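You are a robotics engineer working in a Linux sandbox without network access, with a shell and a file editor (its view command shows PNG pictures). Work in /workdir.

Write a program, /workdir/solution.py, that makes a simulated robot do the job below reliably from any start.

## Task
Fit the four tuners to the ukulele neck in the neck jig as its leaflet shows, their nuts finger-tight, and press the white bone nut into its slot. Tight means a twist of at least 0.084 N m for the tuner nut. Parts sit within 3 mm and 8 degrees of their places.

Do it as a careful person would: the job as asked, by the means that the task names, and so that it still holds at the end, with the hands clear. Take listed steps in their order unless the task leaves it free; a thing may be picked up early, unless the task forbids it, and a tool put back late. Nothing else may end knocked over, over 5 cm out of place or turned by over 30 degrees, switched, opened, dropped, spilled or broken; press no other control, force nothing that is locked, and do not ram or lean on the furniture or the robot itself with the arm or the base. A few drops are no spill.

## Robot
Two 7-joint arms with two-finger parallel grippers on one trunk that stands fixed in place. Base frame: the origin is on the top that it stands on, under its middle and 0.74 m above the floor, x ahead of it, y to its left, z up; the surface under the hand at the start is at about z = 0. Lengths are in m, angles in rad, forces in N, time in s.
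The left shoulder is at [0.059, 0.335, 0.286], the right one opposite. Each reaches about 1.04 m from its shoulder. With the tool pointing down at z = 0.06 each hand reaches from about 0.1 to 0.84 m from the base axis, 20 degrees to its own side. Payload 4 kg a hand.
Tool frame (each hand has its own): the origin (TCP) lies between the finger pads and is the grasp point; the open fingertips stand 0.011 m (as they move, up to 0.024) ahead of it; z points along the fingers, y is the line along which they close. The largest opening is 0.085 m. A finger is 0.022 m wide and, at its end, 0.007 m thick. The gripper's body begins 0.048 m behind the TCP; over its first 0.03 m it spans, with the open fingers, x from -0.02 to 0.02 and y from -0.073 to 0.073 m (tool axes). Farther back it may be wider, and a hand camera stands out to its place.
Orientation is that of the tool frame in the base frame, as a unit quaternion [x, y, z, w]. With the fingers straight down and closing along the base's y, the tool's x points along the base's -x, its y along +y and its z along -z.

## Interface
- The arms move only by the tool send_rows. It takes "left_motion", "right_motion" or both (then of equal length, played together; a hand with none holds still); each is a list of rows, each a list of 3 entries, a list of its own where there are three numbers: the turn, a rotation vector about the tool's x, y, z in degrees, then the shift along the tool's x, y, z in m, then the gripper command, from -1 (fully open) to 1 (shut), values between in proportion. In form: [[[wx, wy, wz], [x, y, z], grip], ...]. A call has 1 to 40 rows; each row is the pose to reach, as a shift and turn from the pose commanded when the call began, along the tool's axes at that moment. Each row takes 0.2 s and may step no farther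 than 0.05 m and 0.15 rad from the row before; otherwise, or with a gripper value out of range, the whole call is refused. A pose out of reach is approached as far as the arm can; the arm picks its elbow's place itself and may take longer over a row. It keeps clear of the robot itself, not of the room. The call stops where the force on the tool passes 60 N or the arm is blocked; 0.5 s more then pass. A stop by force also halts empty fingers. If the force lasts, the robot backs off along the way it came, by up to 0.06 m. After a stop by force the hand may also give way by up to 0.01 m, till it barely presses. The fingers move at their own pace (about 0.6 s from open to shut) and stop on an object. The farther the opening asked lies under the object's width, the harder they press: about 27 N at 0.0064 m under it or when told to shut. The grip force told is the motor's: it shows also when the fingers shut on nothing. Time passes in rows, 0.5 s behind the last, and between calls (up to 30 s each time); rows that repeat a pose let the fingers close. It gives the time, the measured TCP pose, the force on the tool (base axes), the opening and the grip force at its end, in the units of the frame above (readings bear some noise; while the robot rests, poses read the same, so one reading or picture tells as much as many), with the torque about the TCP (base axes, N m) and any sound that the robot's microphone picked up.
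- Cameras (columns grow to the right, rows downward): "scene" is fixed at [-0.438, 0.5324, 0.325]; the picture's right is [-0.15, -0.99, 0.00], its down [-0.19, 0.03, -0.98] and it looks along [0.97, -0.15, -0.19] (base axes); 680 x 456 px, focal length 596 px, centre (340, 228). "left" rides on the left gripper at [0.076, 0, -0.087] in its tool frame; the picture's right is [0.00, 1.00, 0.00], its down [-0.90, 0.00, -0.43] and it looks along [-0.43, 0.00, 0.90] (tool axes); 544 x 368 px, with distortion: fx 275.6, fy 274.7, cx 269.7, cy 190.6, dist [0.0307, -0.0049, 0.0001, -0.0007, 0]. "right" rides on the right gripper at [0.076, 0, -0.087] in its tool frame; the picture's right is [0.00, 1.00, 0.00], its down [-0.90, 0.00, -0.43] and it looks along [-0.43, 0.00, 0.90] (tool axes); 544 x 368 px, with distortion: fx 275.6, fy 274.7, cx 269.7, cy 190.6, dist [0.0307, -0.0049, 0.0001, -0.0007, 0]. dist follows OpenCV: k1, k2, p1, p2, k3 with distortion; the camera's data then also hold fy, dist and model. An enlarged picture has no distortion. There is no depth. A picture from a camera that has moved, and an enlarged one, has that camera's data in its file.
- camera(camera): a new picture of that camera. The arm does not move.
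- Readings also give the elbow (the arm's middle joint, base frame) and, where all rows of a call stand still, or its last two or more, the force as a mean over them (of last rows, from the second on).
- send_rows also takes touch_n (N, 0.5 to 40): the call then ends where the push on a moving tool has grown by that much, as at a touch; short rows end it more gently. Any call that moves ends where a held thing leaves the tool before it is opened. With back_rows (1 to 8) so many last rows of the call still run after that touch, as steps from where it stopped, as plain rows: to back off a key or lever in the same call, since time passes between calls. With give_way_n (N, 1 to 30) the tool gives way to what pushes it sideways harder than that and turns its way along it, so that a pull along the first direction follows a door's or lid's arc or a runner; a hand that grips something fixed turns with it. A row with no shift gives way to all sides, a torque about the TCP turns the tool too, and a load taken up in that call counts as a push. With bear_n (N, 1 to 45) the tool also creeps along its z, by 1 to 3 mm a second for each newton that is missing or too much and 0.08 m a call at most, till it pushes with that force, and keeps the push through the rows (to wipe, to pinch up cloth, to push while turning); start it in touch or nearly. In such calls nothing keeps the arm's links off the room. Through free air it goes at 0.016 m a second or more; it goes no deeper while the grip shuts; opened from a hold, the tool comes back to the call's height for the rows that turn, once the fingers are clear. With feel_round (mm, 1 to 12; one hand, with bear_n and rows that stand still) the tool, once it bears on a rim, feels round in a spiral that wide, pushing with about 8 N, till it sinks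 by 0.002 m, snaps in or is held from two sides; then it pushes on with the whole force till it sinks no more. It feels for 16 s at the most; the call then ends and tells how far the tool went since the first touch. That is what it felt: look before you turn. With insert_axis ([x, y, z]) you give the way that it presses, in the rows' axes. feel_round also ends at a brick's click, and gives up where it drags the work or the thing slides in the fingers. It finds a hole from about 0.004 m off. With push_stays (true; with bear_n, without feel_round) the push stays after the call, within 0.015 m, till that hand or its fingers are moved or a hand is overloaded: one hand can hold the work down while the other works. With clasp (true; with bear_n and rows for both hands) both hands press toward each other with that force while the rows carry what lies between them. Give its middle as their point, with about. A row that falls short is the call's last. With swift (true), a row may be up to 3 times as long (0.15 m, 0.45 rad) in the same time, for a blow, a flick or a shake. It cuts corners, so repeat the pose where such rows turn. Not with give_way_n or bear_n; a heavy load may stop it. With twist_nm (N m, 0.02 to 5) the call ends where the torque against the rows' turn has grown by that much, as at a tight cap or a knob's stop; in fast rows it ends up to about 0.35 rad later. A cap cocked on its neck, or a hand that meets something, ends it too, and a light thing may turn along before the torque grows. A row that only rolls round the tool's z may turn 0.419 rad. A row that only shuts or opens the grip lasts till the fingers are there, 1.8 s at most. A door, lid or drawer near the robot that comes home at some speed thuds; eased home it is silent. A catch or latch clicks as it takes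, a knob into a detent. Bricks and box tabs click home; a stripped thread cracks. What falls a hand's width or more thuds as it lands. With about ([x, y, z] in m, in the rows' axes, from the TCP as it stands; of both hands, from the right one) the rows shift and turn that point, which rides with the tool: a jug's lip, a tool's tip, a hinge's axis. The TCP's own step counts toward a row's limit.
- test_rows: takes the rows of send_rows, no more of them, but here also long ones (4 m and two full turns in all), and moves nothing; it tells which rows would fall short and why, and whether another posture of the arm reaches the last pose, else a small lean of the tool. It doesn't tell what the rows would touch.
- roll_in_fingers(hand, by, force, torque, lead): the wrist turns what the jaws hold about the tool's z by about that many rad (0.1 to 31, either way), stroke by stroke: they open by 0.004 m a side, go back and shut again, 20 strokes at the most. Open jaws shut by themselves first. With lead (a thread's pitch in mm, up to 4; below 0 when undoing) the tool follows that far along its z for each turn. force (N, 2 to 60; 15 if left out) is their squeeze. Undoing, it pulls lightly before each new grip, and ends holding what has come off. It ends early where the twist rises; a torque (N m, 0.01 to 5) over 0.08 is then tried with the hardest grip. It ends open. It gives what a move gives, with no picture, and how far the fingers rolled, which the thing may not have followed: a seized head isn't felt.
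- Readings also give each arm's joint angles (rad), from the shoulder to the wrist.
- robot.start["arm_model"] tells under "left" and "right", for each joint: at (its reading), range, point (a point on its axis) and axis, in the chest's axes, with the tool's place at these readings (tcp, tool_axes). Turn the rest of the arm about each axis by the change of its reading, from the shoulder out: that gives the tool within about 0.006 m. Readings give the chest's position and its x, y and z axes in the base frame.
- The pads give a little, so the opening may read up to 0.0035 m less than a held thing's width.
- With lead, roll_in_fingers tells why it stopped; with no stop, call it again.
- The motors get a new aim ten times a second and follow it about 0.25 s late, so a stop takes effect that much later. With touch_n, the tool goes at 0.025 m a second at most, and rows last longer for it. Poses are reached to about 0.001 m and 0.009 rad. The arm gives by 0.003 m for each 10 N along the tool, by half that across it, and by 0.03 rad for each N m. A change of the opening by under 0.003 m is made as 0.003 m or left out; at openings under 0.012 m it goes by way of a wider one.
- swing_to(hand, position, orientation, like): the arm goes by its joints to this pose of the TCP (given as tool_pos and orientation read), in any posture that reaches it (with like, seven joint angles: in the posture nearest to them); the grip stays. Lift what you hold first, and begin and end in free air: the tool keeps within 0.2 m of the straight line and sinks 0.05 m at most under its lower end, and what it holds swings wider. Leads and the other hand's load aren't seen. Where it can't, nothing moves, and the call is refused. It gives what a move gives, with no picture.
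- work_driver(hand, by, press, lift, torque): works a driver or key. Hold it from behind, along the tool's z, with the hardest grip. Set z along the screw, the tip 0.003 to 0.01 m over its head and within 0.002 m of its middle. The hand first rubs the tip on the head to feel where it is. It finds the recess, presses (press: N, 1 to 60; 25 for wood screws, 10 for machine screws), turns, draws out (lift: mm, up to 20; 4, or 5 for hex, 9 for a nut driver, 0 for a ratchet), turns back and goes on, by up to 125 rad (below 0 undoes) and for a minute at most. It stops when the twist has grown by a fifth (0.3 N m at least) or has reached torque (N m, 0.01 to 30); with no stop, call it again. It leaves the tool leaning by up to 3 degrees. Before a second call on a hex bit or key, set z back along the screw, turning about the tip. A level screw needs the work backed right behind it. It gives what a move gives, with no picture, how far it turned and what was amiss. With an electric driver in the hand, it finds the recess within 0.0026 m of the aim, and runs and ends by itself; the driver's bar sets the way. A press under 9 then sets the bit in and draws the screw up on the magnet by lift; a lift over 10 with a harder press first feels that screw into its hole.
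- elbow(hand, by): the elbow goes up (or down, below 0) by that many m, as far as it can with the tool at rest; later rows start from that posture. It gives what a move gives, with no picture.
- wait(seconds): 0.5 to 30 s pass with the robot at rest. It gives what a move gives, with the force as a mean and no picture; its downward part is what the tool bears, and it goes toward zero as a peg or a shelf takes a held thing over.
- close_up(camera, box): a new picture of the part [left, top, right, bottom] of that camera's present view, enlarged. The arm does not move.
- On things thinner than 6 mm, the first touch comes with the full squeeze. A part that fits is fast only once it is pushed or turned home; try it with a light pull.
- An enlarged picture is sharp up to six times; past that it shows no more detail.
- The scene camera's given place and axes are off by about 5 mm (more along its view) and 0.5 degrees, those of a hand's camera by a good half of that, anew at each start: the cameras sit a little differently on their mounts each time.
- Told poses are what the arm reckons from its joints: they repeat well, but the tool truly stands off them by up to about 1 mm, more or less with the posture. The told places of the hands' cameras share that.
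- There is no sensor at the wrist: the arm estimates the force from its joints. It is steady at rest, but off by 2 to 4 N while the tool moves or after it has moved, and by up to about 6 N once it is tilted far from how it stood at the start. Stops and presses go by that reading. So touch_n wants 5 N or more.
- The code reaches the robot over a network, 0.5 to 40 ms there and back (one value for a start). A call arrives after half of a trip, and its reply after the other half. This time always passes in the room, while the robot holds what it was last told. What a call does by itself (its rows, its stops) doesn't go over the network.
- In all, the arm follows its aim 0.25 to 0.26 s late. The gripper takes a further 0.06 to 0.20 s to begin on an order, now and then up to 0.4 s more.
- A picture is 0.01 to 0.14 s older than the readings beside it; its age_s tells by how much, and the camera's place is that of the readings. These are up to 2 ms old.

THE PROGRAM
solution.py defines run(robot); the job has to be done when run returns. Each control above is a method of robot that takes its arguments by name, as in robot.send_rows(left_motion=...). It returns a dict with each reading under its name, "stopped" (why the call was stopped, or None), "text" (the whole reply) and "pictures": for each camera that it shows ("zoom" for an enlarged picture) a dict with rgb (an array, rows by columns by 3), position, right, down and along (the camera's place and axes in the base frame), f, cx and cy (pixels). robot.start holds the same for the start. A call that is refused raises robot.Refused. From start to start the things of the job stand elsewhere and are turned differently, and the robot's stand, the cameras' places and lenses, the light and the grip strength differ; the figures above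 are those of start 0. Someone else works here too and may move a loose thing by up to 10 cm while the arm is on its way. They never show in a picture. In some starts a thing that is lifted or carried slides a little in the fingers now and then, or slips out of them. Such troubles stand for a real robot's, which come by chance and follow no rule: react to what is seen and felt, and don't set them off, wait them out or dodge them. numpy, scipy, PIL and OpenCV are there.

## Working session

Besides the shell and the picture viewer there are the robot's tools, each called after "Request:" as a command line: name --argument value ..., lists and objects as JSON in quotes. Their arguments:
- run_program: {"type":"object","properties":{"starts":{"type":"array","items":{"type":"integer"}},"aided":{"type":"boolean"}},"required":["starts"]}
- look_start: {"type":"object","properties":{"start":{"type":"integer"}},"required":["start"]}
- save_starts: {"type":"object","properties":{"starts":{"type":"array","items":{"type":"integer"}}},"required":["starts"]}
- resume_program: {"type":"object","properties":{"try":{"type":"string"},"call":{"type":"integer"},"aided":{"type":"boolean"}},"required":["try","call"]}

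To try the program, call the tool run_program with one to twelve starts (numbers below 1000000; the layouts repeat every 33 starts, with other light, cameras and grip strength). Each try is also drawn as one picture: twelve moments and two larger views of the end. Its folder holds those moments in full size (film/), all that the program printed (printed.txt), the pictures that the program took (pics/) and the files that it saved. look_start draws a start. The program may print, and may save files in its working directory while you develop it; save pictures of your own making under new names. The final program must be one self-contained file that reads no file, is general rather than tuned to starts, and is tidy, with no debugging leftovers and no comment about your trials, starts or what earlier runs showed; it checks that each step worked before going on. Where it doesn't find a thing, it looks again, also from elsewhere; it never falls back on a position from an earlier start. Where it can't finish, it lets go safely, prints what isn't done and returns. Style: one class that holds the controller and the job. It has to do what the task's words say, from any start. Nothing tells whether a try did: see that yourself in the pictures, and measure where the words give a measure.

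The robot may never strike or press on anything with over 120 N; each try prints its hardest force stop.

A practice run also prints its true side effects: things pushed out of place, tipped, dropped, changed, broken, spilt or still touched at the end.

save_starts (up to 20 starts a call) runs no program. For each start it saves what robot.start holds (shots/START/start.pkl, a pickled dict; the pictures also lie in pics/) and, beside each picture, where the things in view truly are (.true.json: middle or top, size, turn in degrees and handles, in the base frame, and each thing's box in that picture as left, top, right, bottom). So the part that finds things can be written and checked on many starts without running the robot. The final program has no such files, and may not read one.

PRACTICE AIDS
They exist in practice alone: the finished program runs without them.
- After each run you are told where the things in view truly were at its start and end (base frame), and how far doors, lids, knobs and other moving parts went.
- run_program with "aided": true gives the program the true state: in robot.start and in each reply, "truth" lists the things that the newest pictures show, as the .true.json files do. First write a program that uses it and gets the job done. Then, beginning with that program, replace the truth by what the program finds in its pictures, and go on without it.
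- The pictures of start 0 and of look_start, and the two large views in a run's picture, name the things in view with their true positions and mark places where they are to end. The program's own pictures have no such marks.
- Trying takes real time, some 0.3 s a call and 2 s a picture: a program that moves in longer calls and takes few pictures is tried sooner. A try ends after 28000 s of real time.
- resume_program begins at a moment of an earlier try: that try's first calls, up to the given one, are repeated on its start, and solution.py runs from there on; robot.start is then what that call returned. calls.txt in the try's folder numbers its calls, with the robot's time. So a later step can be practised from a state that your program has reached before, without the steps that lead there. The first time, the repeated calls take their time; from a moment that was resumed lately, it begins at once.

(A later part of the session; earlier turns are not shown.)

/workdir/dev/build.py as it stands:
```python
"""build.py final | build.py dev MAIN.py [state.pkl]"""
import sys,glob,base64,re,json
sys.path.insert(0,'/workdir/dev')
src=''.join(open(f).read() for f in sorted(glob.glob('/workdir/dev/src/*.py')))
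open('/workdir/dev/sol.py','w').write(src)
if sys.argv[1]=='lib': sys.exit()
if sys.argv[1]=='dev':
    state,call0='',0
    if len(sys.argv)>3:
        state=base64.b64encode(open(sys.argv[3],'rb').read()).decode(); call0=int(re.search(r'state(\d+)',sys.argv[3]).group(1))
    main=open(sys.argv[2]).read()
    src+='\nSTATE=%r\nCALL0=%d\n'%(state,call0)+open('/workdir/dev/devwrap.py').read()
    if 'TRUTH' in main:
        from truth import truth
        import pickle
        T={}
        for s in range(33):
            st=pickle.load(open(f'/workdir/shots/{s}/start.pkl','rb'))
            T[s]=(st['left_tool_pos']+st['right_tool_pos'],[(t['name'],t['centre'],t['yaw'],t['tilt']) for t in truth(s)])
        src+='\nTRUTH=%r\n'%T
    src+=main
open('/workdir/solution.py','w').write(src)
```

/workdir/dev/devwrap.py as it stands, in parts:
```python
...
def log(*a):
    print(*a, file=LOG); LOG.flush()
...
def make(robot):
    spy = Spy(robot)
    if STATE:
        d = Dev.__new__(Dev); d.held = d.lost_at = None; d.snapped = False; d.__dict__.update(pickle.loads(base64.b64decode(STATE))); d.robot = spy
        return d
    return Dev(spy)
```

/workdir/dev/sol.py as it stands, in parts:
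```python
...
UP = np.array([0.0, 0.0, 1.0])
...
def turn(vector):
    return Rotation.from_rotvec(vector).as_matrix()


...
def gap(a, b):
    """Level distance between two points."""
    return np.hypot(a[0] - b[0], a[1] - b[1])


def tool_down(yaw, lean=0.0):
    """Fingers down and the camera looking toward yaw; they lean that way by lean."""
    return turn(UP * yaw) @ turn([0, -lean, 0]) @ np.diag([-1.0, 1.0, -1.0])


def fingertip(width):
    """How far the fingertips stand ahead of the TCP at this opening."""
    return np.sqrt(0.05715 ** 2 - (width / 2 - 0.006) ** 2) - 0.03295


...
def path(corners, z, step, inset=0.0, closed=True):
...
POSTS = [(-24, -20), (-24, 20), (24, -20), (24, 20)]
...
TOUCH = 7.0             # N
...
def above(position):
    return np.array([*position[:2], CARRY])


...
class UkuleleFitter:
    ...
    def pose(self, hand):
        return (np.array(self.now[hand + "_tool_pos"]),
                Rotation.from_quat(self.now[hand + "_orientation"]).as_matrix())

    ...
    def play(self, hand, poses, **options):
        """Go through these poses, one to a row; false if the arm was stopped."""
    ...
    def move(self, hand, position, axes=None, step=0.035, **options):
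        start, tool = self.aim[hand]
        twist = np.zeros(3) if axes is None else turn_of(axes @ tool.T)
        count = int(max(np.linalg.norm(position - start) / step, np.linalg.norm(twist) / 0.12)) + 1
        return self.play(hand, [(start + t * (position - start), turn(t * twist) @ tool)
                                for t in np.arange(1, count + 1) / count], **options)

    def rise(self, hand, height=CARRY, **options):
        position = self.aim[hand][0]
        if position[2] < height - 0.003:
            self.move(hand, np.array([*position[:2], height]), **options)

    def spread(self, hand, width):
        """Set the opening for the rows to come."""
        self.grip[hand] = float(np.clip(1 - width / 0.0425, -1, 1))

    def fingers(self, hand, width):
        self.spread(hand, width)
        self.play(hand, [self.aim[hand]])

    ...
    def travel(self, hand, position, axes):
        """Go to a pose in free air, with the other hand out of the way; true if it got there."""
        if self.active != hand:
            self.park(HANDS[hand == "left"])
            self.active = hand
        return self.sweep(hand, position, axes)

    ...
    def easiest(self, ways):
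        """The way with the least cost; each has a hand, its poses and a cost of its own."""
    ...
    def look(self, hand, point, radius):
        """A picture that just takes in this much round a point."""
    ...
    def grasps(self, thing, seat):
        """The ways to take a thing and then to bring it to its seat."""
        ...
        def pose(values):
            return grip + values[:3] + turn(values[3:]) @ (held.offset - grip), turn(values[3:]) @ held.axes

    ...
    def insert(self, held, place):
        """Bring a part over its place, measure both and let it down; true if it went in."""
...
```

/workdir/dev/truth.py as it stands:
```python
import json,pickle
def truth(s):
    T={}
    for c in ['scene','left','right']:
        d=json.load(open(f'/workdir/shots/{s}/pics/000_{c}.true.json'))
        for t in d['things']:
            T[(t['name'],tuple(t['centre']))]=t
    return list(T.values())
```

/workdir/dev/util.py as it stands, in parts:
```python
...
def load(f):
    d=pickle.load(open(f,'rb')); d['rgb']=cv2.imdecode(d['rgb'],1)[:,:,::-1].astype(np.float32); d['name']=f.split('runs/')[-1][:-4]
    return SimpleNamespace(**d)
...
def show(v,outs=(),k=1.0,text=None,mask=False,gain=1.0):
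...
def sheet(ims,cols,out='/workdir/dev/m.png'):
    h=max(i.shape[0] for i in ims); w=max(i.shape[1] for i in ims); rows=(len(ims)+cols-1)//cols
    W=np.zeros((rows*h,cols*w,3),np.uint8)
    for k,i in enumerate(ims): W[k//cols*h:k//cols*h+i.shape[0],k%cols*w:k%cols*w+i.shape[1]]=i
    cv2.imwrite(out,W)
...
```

```bash
cd /workdir && sed -E 's/ q\[[^]]*\]//; s/T\[[^]]*\]//' runs/015_start23/log.txt | grep -v picture | cut -c1-200
```

```text
#114 t217.8 send_ l n1  p[0.3197, 0.0902, 0.0884] F[0.5, 3.4, 0.9] T w0.0705 f0 
#115 t218.6 send_ l n1  p[0.3198, 0.0902, 0.0912] F[0.4, 3.5, 0.8] T w0.0705 f0 
#116 t222.1 swing l n0  p[0.4007, -0.1082, 0.0917] F[-0.4, 2.4, 1.0] T w0.0705 f0 
   truth {'name': 'brass tuner washer', 'centre': [0.401, -0.108, 0.007], 'yaw': -89.0, 'tilt': 0, 'foot_top_z': [0.006, 0.008]} rel tcp [-0.2368  0.238  84.7001]
rack [ 0.3992 -0.0997  0.      1.572 ]
   truth {'name': 'brass tuner washer', 'centre': [0.401, -0.108, 0.007], 'yaw': -89.0, 'tilt': 0, 'foot_top_z': [0.006, 0.008]} rel tcp [-0.2368  0.238  84.7001]
==== TRY (0.019, 0.0135) 0.0 [ 0.401 -0.108  0.007] 0
#119 t226.7 swing l n0  p[0.4009, -0.1023, 0.0918] F[-0.7, 2.0, -0.2] T w0.0705 f0 
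#120 t228.1 send_ l n2  p[0.4007, -0.1026, 0.0398] F[-1.6, 1.9, 0.8] T w0.0252 f0 
#121 t229.2 send_ l n3 {'touch_n': 7.0} p[0.4007, -0.1023, 0.0295] F[-1.7, 2.5, 3.9]  w0.0252 f0 
#122 t230.1 send_ l n1  p[0.4006, -0.1027, 0.0298] F[-1.3, 2.0, 4.0] T w0.0177 f1 
#123 t231.1 send_ l n1  p[0.4014, -0.1032, 0.0312] F[-1.8, 2.3, 7.0] T w0.0132 f1 
#124 t232.1 wait l n0 {'seconds': 0.5} p[0.4014, -0.1032, 0.0312] F[-1.8, 2.3, 6.9]  w0.0132 f2 
   truth {'name': 'brass tuner washer', 'centre': [0.402, -0.108, 0.007], 'yaw': -89.0, 'tilt': 0, 'foot_top_z': [0.006, 0.008]} rel tcp [ 4.7298 -0.6135 24.2135]
#126 t233.0 send_ l n2  p[0.4007, -0.1005, 0.0473] F[-0.3, 1.7, -0.3] T w0.0123 f0 
   truth {'name': 'brass tuner washer', 'centre': [0.402, -0.108, 0.007], 'yaw': -89.0, 'tilt': 0, 'foot_top_z': [0.006, 0.008]} rel tcp [ 7.4963 -1.3212 40.3   ]
#128 t233.9 send_ l n2  p[0.4009, -0.1021, 0.0342] F[-0.2, 2.4, 0.7] T w0.0123 f0 
#129 t235.1 send_ l n3 {'touch_n': 5} p[0.401, -0.1026, 0.0315] F[-0.3, 2.8, 3.2]  w0.0123 f0 
#130 t236.0 send_ l n1  p[0.4009, -0.1026, 0.0303] F[0.3, 1.9, 1.2] T w0.0255 f0 
#131 t236.9 send_ l n2  p[0.4007, -0.1018, 0.0922] F[0.4, 2.0, -0.9] T w0.0255 f0 
#132 t238.0 send_ l n1  p[0.4009, -0.1018, 0.0919] F[1.3, 2.0, -0.6] T w0.0705 f0 
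   truth {'name': 'brass tuner washer', 'centre': [0.402, -0.108, 0.007], 'yaw': -89.0, 'tilt': 0, 'foot_top_z': [0.006, 0.008]} rel tcp [ 6.437  -1.1179 84.8821]
==== TRY (0.0135,) 0.0 [ 0.402 -0.108  0.007] 0
#134 t238.9 swing l n0  p[0.4023, -0.1017, 0.0918] F[0.7, 2.0, 0.1] T w0.0705 f0 
#135 t240.3 send_ l n2  p[0.4019, -0.1022, 0.0401] F[0.6, 2.0, 0.8] T w0.0252 f0 
#136 t241.4 send_ l n3 {'touch_n': 7.0} p[0.4018, -0.1017, 0.0296] F[0.1, 1.2, 3.2]  w0.0252 f0 
#137 t242.3 send_ l n1  p[0.4018, -0.1027, 0.0311] F[-1.0, 0.9, 5.5] T w0.0135 f1 
#138 t243.3 wait l n0 {'seconds': 0.5} p[0.4018, -0.1027, 0.0312] F[-1.0, 0.9, 5.5]  w0.0135 f1 
   truth {'name': 'brass tuner washer', 'centre': [0.402, -0.108, 0.007], 'yaw': -89.0, 'tilt': 0, 'foot_top_z': [0.006, 0.008]} rel tcp [ 5.2309 -0.2149 24.2149]
#140 t244.3 send_ l n2  p[0.4028, -0.1013, 0.0476] F[-1.0, -0.3, 0.2] T w0.0132 f0 
   truth {'name': 'brass tuner washer', 'centre': [0.402, -0.107, 0.007], 'yaw': -89.0, 'tilt': 0, 'foot_top_z': [0.006, 0.008]} rel tcp [ 5.6449  0.8414 40.6069]
#142 t245.2 send_ l n2  p[0.4016, -0.1022, 0.0341] F[-0.7, 0.6, 1.4] T w0.0132 f0 
#143 t246.2 send_ l n2 {'touch_n': 5} p[0.4018, -0.1024, 0.0312] F[-0.8, 1.1, 3.9]  w0.0132 f0 
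#144 t247.1 send_ l n1  p[0.4013, -0.1022, 0.0294] F[-0.6, 0.2, 1.0] T w0.0252 f0 
#145 t248.0 send_ l n2  p[0.4018, -0.1022, 0.0933] F[0.2, 1.6, 0.7] T w0.0252 f0 
#146 t249.3 send_ l n1  p[0.4017, -0.102, 0.0928] F[0.5, 1.6, 0.5] T w0.0708 f0 
   truth {'name': 'brass tuner washer', 'centre': [0.404, -0.108, 0.007], 'yaw': -89.0, 'tilt': 0, 'foot_top_z': [0.006, 0.008]} rel tcp [ 6.1146 -2.4385 85.7881]
==== TRY (0.019, 0.012) 0.0 [ 0.404 -0.108  0.007] 0
#148 t250.1 swing l n0  p[0.4038, -0.1014, 0.0915] F[0.8, 1.9, 1.2] T w0.0708 f0 
#149 t251.5 send_ l n2  p[0.4034, -0.102, 0.0398] F[0.5, 1.3, -0.2] T w0.0255 f0 
#150 t252.7 send_ l n3 {'touch_n': 7.0} p[0.4039, -0.1024, 0.0294] F[0.6, 2.9, 3.4]  w0.0255 f1 
#151 t253.6 send_ l n1  p[0.4038, -0.1027, 0.0297] F[0.8, 2.5, 3.2] T w0.0189 f0 
#152 t254.5 send_ l n1  p[0.4051, -0.1029, 0.0313] F[0.6, 2.5, 4.8] T w0.0096 f0 
#153 t255.5 wait l n0 {'seconds': 0.5} p[0.4051, -0.1029, 0.0313] F[0.6, 2.4, 4.8]  w0.0096 f0 
   truth {'name': 'brass tuner washer', 'centre': [0.405, -0.108, 0.007], 'yaw': -89.0, 'tilt': 0, 'foot_top_z': [0.006, 0.008]} rel tcp [ 4.9972  0.1201 24.3213]
#155 t256.9 send_ l n2  p[0.4031, -0.101, 0.0474] F[0.5, 0.8, 0.5] T w0.0123 f0 
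   truth {'name': 'brass tuner washer', 'centre': [0.405, -0.108, 0.007], 'yaw': -89.0, 'tilt': 0, 'foot_top_z': [0.006, 0.008]} rel tcp [ 6.9972 -2.0241 40.3945]
#157 t257.9 send_ l n2  p[0.4035, -0.1019, 0.0341] F[0.2, 2.0, 1.1] T w0.0123 f0 
#158 t258.8 send_ l n2 {'touch_n': 5} p[0.4044, -0.1026, 0.0314] F[-0.3, 2.9, 4.5]  w0.0123 f0 
#159 t259.9 send_ l n1  p[0.4043, -0.1028, 0.0302] F[0.4, 1.9, 1.4] T w0.0255 f0 
#160 t260.9 send_ l n2  p[0.404, -0.102, 0.0921] F[0.2, 1.4, -0.2] T w0.0255 f0 
#161 t262.0 send_ l n1  p[0.4042, -0.1022, 0.0923] F[-0.4, 1.3, 0.2] T w0.0699 f0 
   truth {'name': 'brass tuner washer', 'centre': [0.408, -0.107, 0.007], 'yaw': -93.0, 'tilt': 0, 'foot_top_z': [0.006, 0.008]} rel tcp [ 4.5587 -3.8    85.3132]
==== TRY (0.0105,) 0.0 [ 0.408 -0.107  0.007] 0
#163 t262.8 swing l n0  p[0.4076, -0.1008, 0.0922] F[-1.1, 1.3, 0.2] T w0.0699 f0 
#164 t263.7 send_ l n2  p[0.4081, -0.1011, 0.0398] F[-0.9, 1.9, 1.1] T w0.0249 f0 
#165 t264.8 send_ l n3 {'touch_n': 7.0} p[0.4082, -0.1011, 0.0294] F[-0.4, 1.9, 3.6]  w0.0249 f0 
#166 t265.9 send_ l n1  p[0.408, -0.102, 0.0315] F[-0.9, 1.0, 6.2] T w0.0081 f1 
#167 t267.0 wait l n0 {'seconds': 0.5} p[0.408, -0.102, 0.0315] F[-0.8, 1.0, 6.1]  w0.0081 f1 
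   truth {'name': 'brass tuner washer', 'centre': [0.408, -0.107, 0.007], 'yaw': -93.0, 'tilt': 0, 'foot_top_z': [0.006, 0.008]} rel tcp [ 4.8265 -0.0486 24.5347]
#169 t268.4 send_ l n2  p[0.4077, -0.0999, 0.0466] F[0.1, 0.5, 0.4] T w0.0108 f0 
   truth {'name': 'brass tuner washer', 'centre': [0.408, -0.107, 0.007], 'yaw': -93.0, 'tilt': 0, 'foot_top_z': [0.006, 0.008]} rel tcp [ 7.1556 -0.2541 39.5903]
#171 t269.4 send_ l n2  p[0.4085, -0.1008, 0.0344] F[0.1, 1.3, 1.2] T w0.0108 f0 
#172 t270.5 send_ l n3 {'touch_n': 5} p[0.4087, -0.1013, 0.0318] F[1.2, 0.6, 2.4]  w0.0105 f0 
#173 t271.4 send_ l n1  p[0.4087, -0.1011, 0.0303] F[0.8, 0.9, 0.9] T w0.0243 f0 
#174 t272.3 send_ l n2  p[0.4077, -0.1009, 0.0924] F[0.8, 2.0, -0.6] T w0.0243 f0 
#175 t273.4 send_ l n1  p[0.4082, -0.1016, 0.0926] F[0.7, 1.9, -0.2] T w0.0699 f0 
   truth {'name': 'brass tuner washer', 'centre': [0.407, -0.107, 0.007], 'yaw': -93.0, 'tilt': 0, 'foot_top_z': [0.006, 0.008]} rel tcp [ 5.2808  1.3134 85.6058]
==== TRY (0.019, 0.0135) 0.001 [ 0.407 -0.107  0.007] 0
#177 t274.2 swing l n0  p[0.4073, -0.1008, 0.0921] F[0.9, 1.7, 0.2] T w0.0699 f0 
#178 t275.7 send_ l n2  p[0.4065, -0.101, 0.04] F[1.8, 0.9, 1.1] T w0.0252 f0 
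#179 t276.8 send_ l n3 {'touch_n': 7.0} p[0.4067, -0.1012, 0.0296] F[-0.7, 3.6, 4.4]  w0.0255 f0 
#180 t277.5 send_ l n1  p[0.4067, -0.1012, 0.0296] F[-0.5, 3.0, 3.8] T w0.0255 f0 
#181 t278.4 send_ l n1  p[0.4066, -0.1013, 0.0299] F[-0.6, 2.1, 2.1] T w0.0195 f0 
#182 t279.3 send_ l n1  p[0.4068, -0.1014, 0.0315] F[-1.5, 2.2, 4.9] T w0.0111 f0 
#183 t280.3 wait l n0 {'seconds': 0.5} p[0.4068, -0.1014, 0.0315] F[-1.4, 2.1, 4.8]  w0.0111 f0 
   truth {'name': 'brass tuner washer', 'centre': [0.407, -0.107, 0.007], 'yaw': -93.0, 'tilt': 0, 'foot_top_z': [0.006, 0.008]} rel tcp [ 5.5646 -0.3198 24.5068]
#185 t282.0 send_ l n3  p[0.4071, -0.1005, 0.049] F[-0.3, 2.5, -0.5] T w0.0141 f0 
   truth {'name': 'brass tuner washer', 'centre': [0.407, -0.107, 0.007], 'yaw': -93.0, 'tilt': 0, 'foot_top_z': [0.006, 0.008]} rel tcp [ 6.2625  0.0819 42.0361]
#187 t282.9 send_ l n2  p[0.4073, -0.1006, 0.0334] F[-0.5, 0.9, 1.5] T w0.0141 f0 
#188 t283.9 send_ l n1  p[0.4072, -0.1006, 0.0334] F[-0.5, 0.9, 1.5] T w0.0000 f18 
#189 t285.4 wait l n0 {'seconds': 1} p[0.4072, -0.1006, 0.0334] F[-0.5, 0.9, 1.4]  w0.0000 f18 
   truth {'name': 'brass tuner washer', 'centre': [0.407, -0.107, 0.007], 'yaw': -93.0, 'tilt': 0, 'foot_top_z': [0.006, 0.008]} rel tcp [ 6.2511  0.1821 26.4358]
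#191 t286.3 send_ l n2 {'touch_n': 5} p[0.4076, -0.1009, 0.0312] F[-0.5, 1.3, 4.1]  w0.0000 f14 
#192 t287.4 send_ l n1  p[0.4066, -0.1008, 0.0296] F[-1.0, 1.7, 2.1] T w0.0252 f0 
#193 t288.4 send_ l n2  p[0.4067, -0.101, 0.0924] F[-0.5, 2.9, 0.7] T w0.0249 f0 
#194 t289.9 send_ l n1  p[0.4067, -0.1011, 0.0924] F[-0.2, 3.2, 1.5] T w0.0705 f0 
```

```bash
cd /workdir && ls runs/015_start23/*.pkl | head -30; python3 - <<'EOF'
import sys; sys.path.insert(0,'dev')
from util import *
fs=['v0125_run','v0127_run','v0139_run','v0154_run','v0168_run','v0184_run']
sheet([show(load(f'runs/015_start23/{f}.pkl'),gain=2.0) for f in fs],3)
EOF
```

```text
runs/015_start23/v0117_run.pkl
runs/015_start23/v0118_true_washer.pkl
runs/015_start23/v0125_run.pkl
runs/015_start23/v0127_run.pkl
runs/015_start23/v0133_true_washer.pkl
runs/015_start23/v0139_run.pkl
runs/015_start23/v0141_run.pkl
runs/015_start23/v0147_true_washer.pkl
runs/015_start23/v0154_run.pkl
runs/015_start23/v0156_run.pkl
runs/015_start23/v0162_true_washer.pkl
runs/015_start23/v0168_run.pkl
runs/015_start23/v0170_run.pkl
runs/015_start23/v0176_true_washer.pkl
runs/015_start23/v0184_run.pkl
runs/015_start23/v0186_run.pkl
runs/015_start23/v0190_run.pkl
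```

View /workdir/dev/m.png

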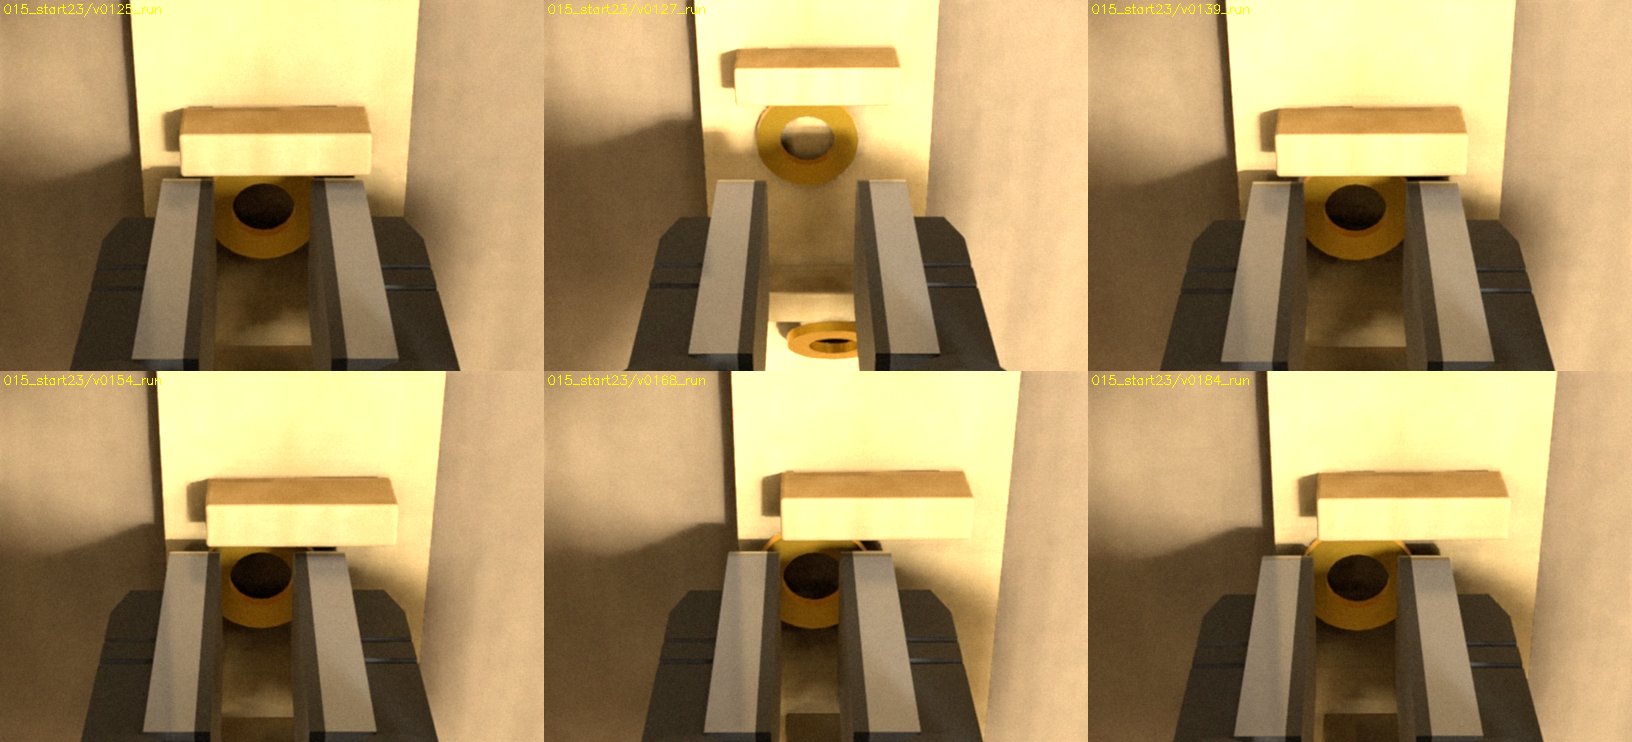

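```bash
cd /workdir && cat > dev/m5.py <<'EOF'
def run(robot):
    d = make(robot); h = 'left'
    def true_washer(near):
        d.look(h, np.array([*near[:2], 0.01]), 0.04)
        t = min((t for t in d.robot.truth if 'washer' in t['name']), key=lambda t: gap(t['centre'], near))
        return np.array(t['centre']), t['tilt']
    near = np.array([0.397, -0.173, 0.006])
    d.fingers(h, 0.07)
    d.travel(h, above(near), tool_down(1.57))
    d.rack = np.array([0.3992, -0.0997, 0, 1.572])
    seat = d.seat('washer', POSTS[0])
    for widths, bear, lean in (((0.0215, 0.0185, 0.0152), 0, 0), ((0.0,), 15, 0), ((0.019, 0.013), 25, 0), ((0.0,), 35, 0), ((0.019, 0.013), 0, 0.35), ((0.0,), 15, 0.35)):
        near, tilt = true_washer(near)
        log('==== TRY', widths, bear, lean, near, tilt)
        thing = SimpleNamespace(name='washer', pose=np.r_[near[:2], 0.006, 0, 0, 0], score=1)
        d.known = [t for t in d.known if gap(t.pose, near) > 0.012]
        way = d.easiest([w for w in d.grasps(thing, seat) if w.hand == h])
        position, axes = way.held.origin
        if lean:
            sense = np.sign((near - position) @ axes[:, 0]) or 1
            for s in (1, -1):
                a = axes @ turn([0, s * lean, 0])
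                if (a[:, 0] * sense)[2] < 0: break
            axes = a
            corner = axes @ [0.011 * sense, 0, fingertip(0.02)]
            position = np.r_[near[:2], 0.006] - corner
        d.travel(h, above(position), axes)
        d.spread(h, 0.025); d.move(h, position + 0.01 * UP)
        d.move(h, position - 0.003 * UP, step=0.004, touch_n=TOUCH)
        if bear: d.play(h, [d.aim[h]] * 8, bear_n=bear)
        for w in widths:
            if bear:
                d.spread(h, w); d.play(h, [d.aim[h]] * 6, bear_n=bear)
            else: d.fingers(h, w)
        d.now = d.robot.wait(seconds=0.5)
        d.look(h, near, 0.025)
        d.move(h, position + 0.02 * UP, step=0.01)
        d.look(h, near + 0.02 * UP, 0.025)
        d.move(h, position + 0.004 * UP, step=0.01)
        d.move(h, position, step=0.002, touch_n=5)
        d.fingers(h, 0.025); d.aim[h] = d.pose(h); d.rise(h); d.fingers(h, 0.07)
EOF
python3 dev/build.py dev dev/m5.py runs/014_start23/state0113.pkl
cat > dev/lg.sh <<'EOF'
#!/bin/bash
sed -E "s/ q\[[^]]*\]//; s/ T(\[[^]]*\])? / /; s/'name': //; s/'foot_top_z'/z/; s/stopped in row [0-9]+ \([a-z]+ hand\): /STOP /; s/the force on the tool changed.*/touch/" "$1" | grep -v picture | cut -c1-${2:-170}
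EOF
chmod +x dev/lg.sh
```

```text
(no output)
```

Request:
resume_program --try "014_start23" --call 113 --aided true

```text
start 23: the program ran to its end; ended at 311 s after 95 calls; force stops 0; side effects: none; picture: runs/016_start23/film.png
truly, at the start (base frame, m): ukulele neck middle [0.431, 0.314, 0.011], turned -87.0 degrees; ukulele tuner middle [0.178, 0.089, 0.021], turned -25.0 degrees; brass tuner washer middle [0.39, -0.037, 0.012], turned -100.0 degrees; ukulele tuner middle [0.199, -0.208, 0.021], turned 86.0 degrees; brass tuner washer middle [0.397, -0.07, 0.011], turned -89.0 degrees; ukulele tuner middle [0.474, -0.082, 0.021], turned 115.0 degrees; brass tuner washer middle [0.401, -0.108, 0.007], turned -89.0 degrees; ukulele tuner middle [0.27, -0.04, 0.021], turned 68.0 degrees; brass tuner washer middle [0.397, -0.173, 0.007], turned -92.0 degrees; tuner nut middle [0.328, -0.105, 0.003], turned -125.0 degrees; tuner nut middle [0.279, -0.148, 0.003], turned -175.0 degrees; tuner nut middle [0.348, -0.203, 0.003], turned -178.0 degrees; white bone nut middle [0.487, -0.216, 0.005], turned 32.0 degrees; tuner leaflet middle [0.622, 0.063, 0.133], turned -91.0 degrees; maple spacer middle [0.362, -0.35, 0.016], turned -90.0 degrees; cream slug coil middle [0.425, -0.39, 0.006], turned -90.0 degrees
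truly, at the end (base frame, m): ukulele neck middle [0.32, 0.213, 0.034], turned -90.0 degrees; ukulele tuner middle [0.352, 0.114, 0.033], turned -90.0 degrees; ukulele tuner middle [0.352, 0.066, 0.033], turned -90.0 degrees; ukulele tuner middle [0.288, 0.114, 0.033], turned 90.0 degrees; brass tuner washer middle [0.401, -0.108, 0.007], turned -89.0 degrees; ukulele tuner middle [0.288, 0.066, 0.033], turned 91.0 degrees; brass tuner washer middle [0.405, -0.17, 0.007], turned -114.0 degrees; tuner nut middle [0.328, -0.105, 0.003], turned -125.0 degrees; tuner nut middle [0.279, -0.148, 0.003], turned -175.0 degrees; tuner nut middle [0.348, -0.203, 0.003], turned -178.0 degrees; white bone nut middle [0.487, -0.216, 0.005], turned 32.0 degrees; maple spacer middle [0.362, -0.35, 0.016], turned -90.0 degrees; bar magnet middle [0.32, -0.35, 0.016], turned -90.0 degrees; maple spacer middle [0.278, -0.35, 0.016], turned -90.0 degrees; cream slug coil middle [0.425, -0.39, 0.006], turned -90.0 degrees; tuner leaflet middle [0.622, 0.063, 0.133], turned -91.0 degrees
```

```bash
cd /workdir && dev/lg.sh runs/016_start23/log.txt | grep -vE "w0.07|swing"
```

```text
   truth {'brass tuner washer', 'centre': [0.397, -0.173, 0.007], 'yaw': -92.0, 'tilt': 0, z: [0.006, 0.008]} rel tcp [ 0.362  -0.1207 85.2991]
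==== TRY (0.0215, 0.0185, 0.0152) 0 0 [ 0.397 -0.173  0.007] 0
#119 t224.0 send_ l n2  p[0.3966, -0.1794, 0.0404] F[1.2, 1.0, 0.8] w0.0252 f0 
#120 t225.3 send_ l n4 {'touch_n': 7.0} p[0.3974, -0.1791, 0.0295] F[0.7, 1.9, 5.4] w0.0252 f0 
#121 t226.2 send_ l n1  p[0.3969, -0.1795, 0.0297] F[-0.2, 1.5, 5.6] w0.0204 f1 
#122 t227.1 send_ l n1  p[0.3974, -0.1796, 0.03] F[0.2, 1.5, 6.6] w0.0180 f2 
#123 t228.1 send_ l n1  p[0.3969, -0.1799, 0.0306] F[-0.1, 1.0, 7.7] w0.0144 f1 
#124 t229.1 wait l n0 {'seconds': 0.5} p[0.3969, -0.1799, 0.0308] F[-0.2, 1.1, 7.6] w0.0144 f1 
   truth {'brass tuner washer', 'centre': [0.397, -0.173, 0.007], 'yaw': -92.0, 'tilt': 0, z: [0.006, 0.008]} rel tcp [-6.9337 -0.0663 23.7903]
#126 t230.2 send_ l n3  p[0.3974, -0.1788, 0.0482] F[0.8, 1.4, 0.9] w0.0141 f0 
   truth {'brass tuner washer', 'centre': [0.397, -0.173, 0.007], 'yaw': -92.0, 'tilt': 0, z: [0.006, 0.008]} rel tcp [-5.8583  0.4583 41.1911]
#128 t231.2 send_ l n2  p[0.3957, -0.1786, 0.0329] F[-0.1, 1.7, 1.4] w0.0141 f0 
#129 t232.1 send_ l n2 {'touch_n': 5} p[0.3976, -0.1793, 0.0313] F[0.2, 2.1, 3.9] w0.0144 f0 
#130 t233.0 send_ l n1  p[0.3966, -0.1785, 0.0298] F[1.0, 1.7, 1.3] w0.0252 f0 
#131 t233.9 send_ l n2  p[0.3968, -0.1789, 0.0923] F[1.2, 1.7, 0.1] w0.0252 f0 
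   truth {'brass tuner washer', 'centre': [0.397, -0.173, 0.007], 'yaw': -92.0, 'tilt': 0, z: [0.006, 0.008]} rel tcp [-6.0208 -0.3792 85.3922]
==== TRY (0.0,) 15 0 [ 0.397 -0.173  0.007] 0
#135 t237.3 send_ l n2  p[0.3967, -0.1792, 0.0399] F[1.3, 1.8, -0.1] w0.0252 f0 
#136 t238.6 send_ l n4 {'touch_n': 7.0} p[0.3968, -0.1794, 0.0296] F[-0.2, 1.9, 5.3] w0.0252 f0 
#137 t241.4 send_ l n8 {'bear_n': 15} p[0.3974, -0.1803, 0.03] F[-1.8, 3.5, 13.2] w0.0171 f0 
#138 t243.4 send_ l n6 {'bear_n': 15} p[0.399, -0.1817, 0.031] F[-0.6, 2.8, 14.1] w0.0000 f14 
#139 t244.4 wait l n0 {'seconds': 0.5} p[0.399, -0.1817, 0.031] F[-0.6, 2.7, 14.1] w0.0000 f14 
   truth {'brass tuner washer', 'centre': [0.397, -0.173, 0.007], 'yaw': -85.0, 'tilt': 0, z: [0.006, 0.008]} rel tcp [-8.8076  2.1448 23.9482]
#141 t245.4 send_ l n2  p[0.3952, -0.1765, 0.0395] F[-1.2, 1.8, 0.3] w0.0000 f20 STOP the held thing left the tool; the commanded pose is now the measured one
   truth {'brass tuner washer', 'centre': [0.395, -0.171, 0.007], 'yaw': -85.0, 'tilt': 0, z: [0.006, 0.008]} rel tcp [-5.454   0.246  32.5074]
#143 t246.2 send_ l n1  p[0.3974, -0.1789, 0.0347] F[-0.5, 1.0, 0.4] w0.0000 f20 
#144 t247.3 send_ l n3 {'touch_n': 5} p[0.3973, -0.1792, 0.0313] F[-0.2, 2.0, 2.1] w0.0000 f14 
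#145 t248.4 send_ l n1  p[0.3971, -0.1785, 0.0302] F[0.5, 1.5, 0.7] w0.0249 f0 
#146 t249.3 send_ l n2  p[0.3968, -0.179, 0.0921] F[0.4, 2.6, 0.1] w0.0249 f0 
   truth {'brass tuner washer', 'centre': [0.397, -0.175, 0.007], 'yaw': -119.0, 'tilt': 0, z: [0.006, 0.008]} rel tcp [-3.6798  0.0202 85.0053]
==== TRY (0.019, 0.013) 25 0 [ 0.397 -0.175  0.007] 0
#150 t252.7 send_ l n2  p[0.3972, -0.1781, 0.0401] F[1.4, 1.5, -0.1] w0.0252 f0 
#151 t254.0 send_ l n4 {'touch_n': 7.0} p[0.3973, -0.1783, 0.0296] F[0.6, 2.9, 4.5] w0.0252 f0 
#152 t256.2 send_ l n8 {'bear_n': 25} p[0.3978, -0.1782, 0.0292] F[-3.1, 11.2, 25.0] w0.0267 f3 
#153 t258.1 send_ l n6 {'bear_n': 25} p[0.3983, -0.1791, 0.0298] F[-3.4, 9.8, 24.9] w0.0183 f4 
#154 t260.0 send_ l n6 {'bear_n': 25} p[0.3992, -0.1822, 0.0309] F[-2.4, 5.7, 25.6] w0.0147 f2 
#155 t261.0 wait l n0 {'seconds': 0.5} p[0.3992, -0.1822, 0.0309] F[-2.4, 5.5, 25.7] w0.0147 f2 
   truth {'brass tuner washer', 'centre': [0.398, -0.176, 0.007], 'yaw': -118.0, 'tilt': 0, z: [0.006, 0.008]} rel tcp [-6.3014  1.2338 23.8718]
#157 t262.2 send_ l n2  p[0.3947, -0.1736, 0.0316] F[0.0, 0.6, 0.0] w0.0129 f0 STOP the held thing left the tool; the commanded pose is now the measured one
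   truth {'brass tuner washer', 'centre': [0.396, -0.17, 0.007], 'yaw': -117.0, 'tilt': 0, z: [0.006, 0.008]} rel tcp [-3.5652 -1.4044 24.5993]
#159 t263.0 send_ l n1  p[0.3965, -0.1778, 0.0349] F[-0.4, 1.4, 0.3] w0.0129 f0 
#160 t264.1 send_ l n3 {'touch_n': 5} p[0.3972, -0.1781, 0.0315] F[-1.0, 2.1, 2.7] w0.0129 f0 
#161 t265.0 send_ l n1  p[0.3968, -0.1782, 0.0301] F[-0.6, 1.6, 0.6] w0.0249 f0 
#162 t265.9 send_ l n2  p[0.3972, -0.178, 0.0926] F[0.9, 0.3, -0.6] w0.0249 f0 
   truth {'brass tuner washer', 'centre': [0.395, -0.171, 0.007], 'yaw': -117.0, 'tilt': 0, z: [0.006, 0.008]} rel tcp [-7.1972  1.8696 85.1056]
==== TRY (0.0,) 35 0 [ 0.395 -0.171  0.007] 0
#166 t269.3 send_ l n2  p[0.3952, -0.1771, 0.0397] F[1.5, 1.7, 2.4] w0.0249 f0 
#167 t270.6 send_ l n4 {'touch_n': 7.0} p[0.3951, -0.177, 0.0294] F[1.3, 2.5, 5.3] w0.0249 f0 
#168 t272.7 send_ l n8 {'bear_n': 35} p[0.3966, -0.177, 0.0291] F[-3.6, 12.5, 34.7] w0.0273 f5 
#169 t275.2 send_ l n6 {'bear_n': 35} p[0.3954, -0.1818, 0.0308] F[-5.8, 7.7, 36.0] w0.0000 f14 
#170 t276.3 wait l n0 {'seconds': 0.5} p[0.3956, -0.182, 0.0308] F[-5.6, 7.3, 35.8] w0.0000 f14 
   truth {'brass tuner washer', 'centre': [0.398, -0.172, 0.007], 'yaw': -117.0, 'tilt': 1, z: [0.006, 0.008]} rel tcp [-10.2083  -2.3042  23.7209]
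#172 t277.2 send_ l n2  p[0.3952, -0.1759, 0.0314] F[0.4, -1.4, 5.4] w0.0000 f14 
   truth {'brass tuner washer', 'centre': [0.398, -0.17, 0.007], 'yaw': -117.0, 'tilt': 0, z: [0.006, 0.008]} rel tcp [-6.1147 -2.714  24.3568]
#174 t277.9 send_ l n1  p[0.395, -0.1745, 0.0313] F[-0.1, 1.8, 3.2] w0.0000 f14 
#175 t279.2 send_ l n2 {'touch_n': 5} p[0.3951, -0.1752, 0.0311] F[0.3, 2.4, 2.1] w0.0000 f14 STOP touch
#176 t280.5 send_ l n1  p[0.3939, -0.1753, 0.0309] F[-0.2, 1.6, 3.2] w0.0249 f0 
#177 t281.4 send_ l n2  p[0.3942, -0.1734, 0.0896] F[0.2, 2.0, -1.3] w0.0249 f0 
#178 t282.5 send_ l n1  p[0.3947, -0.1742, 0.0899] F[0.7, 2.0, -1.0] w0.0699 f0 
   truth {'brass tuner washer', 'centre': [0.404, -0.171, 0.007], 'yaw': -116.0, 'tilt': 0, z: [0.006, 0.008]} rel tcp [-3.2131 -9.2955 82.9   ]
==== TRY (0.019, 0.013) 0 0.35 [ 0.404 -0.171  0.007] 0
#181 t286.1 send_ l n2  p[0.4039, -0.1731, 0.0423] F[-0.2, 2.1, -0.8] w0.0249 f0 
#182 t287.4 send_ l n4 {'touch_n': 7.0} p[0.4043, -0.173, 0.032] F[-0.7, 2.7, 2.9] w0.0249 f1 
#183 t288.5 send_ l n1  p[0.4053, -0.1731, 0.0321] F[0.5, 2.7, 3.9] w0.0171 f0 
#184 t289.4 send_ l n1  p[0.4039, -0.1733, 0.0323] F[-1.7, 3.6, 6.5] w0.0147 f4 
#185 t290.5 wait l n0 {'seconds': 0.5} p[0.4039, -0.1733, 0.0323] F[-1.6, 3.5, 6.5] w0.0147 f4 
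   truth {'brass tuner washer', 'centre': [0.404, -0.171, 0.007], 'yaw': -116.0, 'tilt': 0, z: [0.006, 0.008]} rel tcp [-10.9278  -0.0844  22.934 ]
#187 t291.6 send_ l n3  p[0.4034, -0.1733, 0.0496] F[0.6, 2.4, 0.4] w0.0147 f3 
   truth {'brass tuner washer', 'centre': [0.404, -0.171, 0.024], 'yaw': -115.0, 'tilt': 1, z: [0.023, 0.025]} rel tcp [-10.9984  -0.5489  23.2324]
#189 t292.6 send_ l n2  p[0.4041, -0.1731, 0.0365] F[0.4, 2.7, -0.1] w0.0147 f3 
#190 t293.7 send_ l n3 {'touch_n': 5} p[0.4041, -0.1732, 0.0327] F[0.5, 2.2, 0.0] w0.0147 f4 
#191 t294.6 send_ l n1  p[0.4041, -0.1732, 0.0326] F[0.4, 2.1, 0.0] w0.0252 f0 
#192 t295.5 send_ l n2  p[0.4037, -0.1731, 0.0925] F[1.0, 1.7, -0.3] w0.0252 f0 
   truth {'brass tuner washer', 'centre': [0.405, -0.171, 0.007], 'yaw': -115.0, 'tilt': 0, z: [0.006, 0.008]} rel tcp [-30.7591  -0.8883  79.4724]
==== TRY (0.0,) 15 0.35 [ 0.405 -0.171  0.007] 0
#196 t299.2 send_ l n2  p[0.405, -0.1724, 0.0421] F[-0.7, 1.7, -0.5] w0.0249 f0 
#197 t300.5 send_ l n4 {'touch_n': 7.0} p[0.4055, -0.1734, 0.032] F[-0.6, 2.3, 4.0] w0.0249 f1 
#198 t302.6 send_ l n8 {'bear_n': 15} p[0.4058, -0.1735, 0.0319] F[-1.6, 7.4, 12.8] w0.0252 f2 
#199 t304.5 send_ l n6 {'bear_n': 15} p[0.4086, -0.1743, 0.0323] F[0.1, 8.1, 13.9] w0.0147 f24 
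#200 t305.6 wait l n0 {'seconds': 0.5} p[0.4085, -0.1744, 0.0323] F[0.2, 7.8, 13.6] w0.0147 f24 
   truth {'brass tuner washer', 'centre': [0.409, -0.172, 0.007], 'yaw': -115.0, 'tilt': 4, z: [0.006, 0.009]} rel tcp [-10.9504  -0.4941  22.9335]
#202 t306.7 send_ l n3  p[0.4017, -0.1745, 0.0441] F[-0.2, 2.3, 1.5] w0.0147 f24 
   truth {'brass tuner washer', 'centre': [0.402, -0.172, 0.019], 'yaw': -115.0, 'tilt': 3, z: [0.018, 0.021]} rel tcp [-10.9503  -0.388   22.722 ]
#204 t307.4 send_ l n1  p[0.4039, -0.1731, 0.0361] F[-0.6, 0.5, 2.4] w0.0147 f24 
#205 t308.4 send_ l n2 {'touch_n': 5} p[0.4054, -0.1733, 0.0325] F[0.9, -1.0, 3.1] w0.0147 f23 
#206 t309.3 send_ l n1  p[0.4046, -0.1722, 0.0323] F[-0.2, 1.1, 2.5] w0.0255 f0 
#207 t310.2 send_ l n2  p[0.405, -0.1723, 0.0927] F[0.6, 1.7, 1.1] w0.0255 f0 
#208 t311.3 send_ l n1  p[0.4048, -0.1724, 0.0914] F[0.7, 2.1, 1.0] w0.0699 f0 
```

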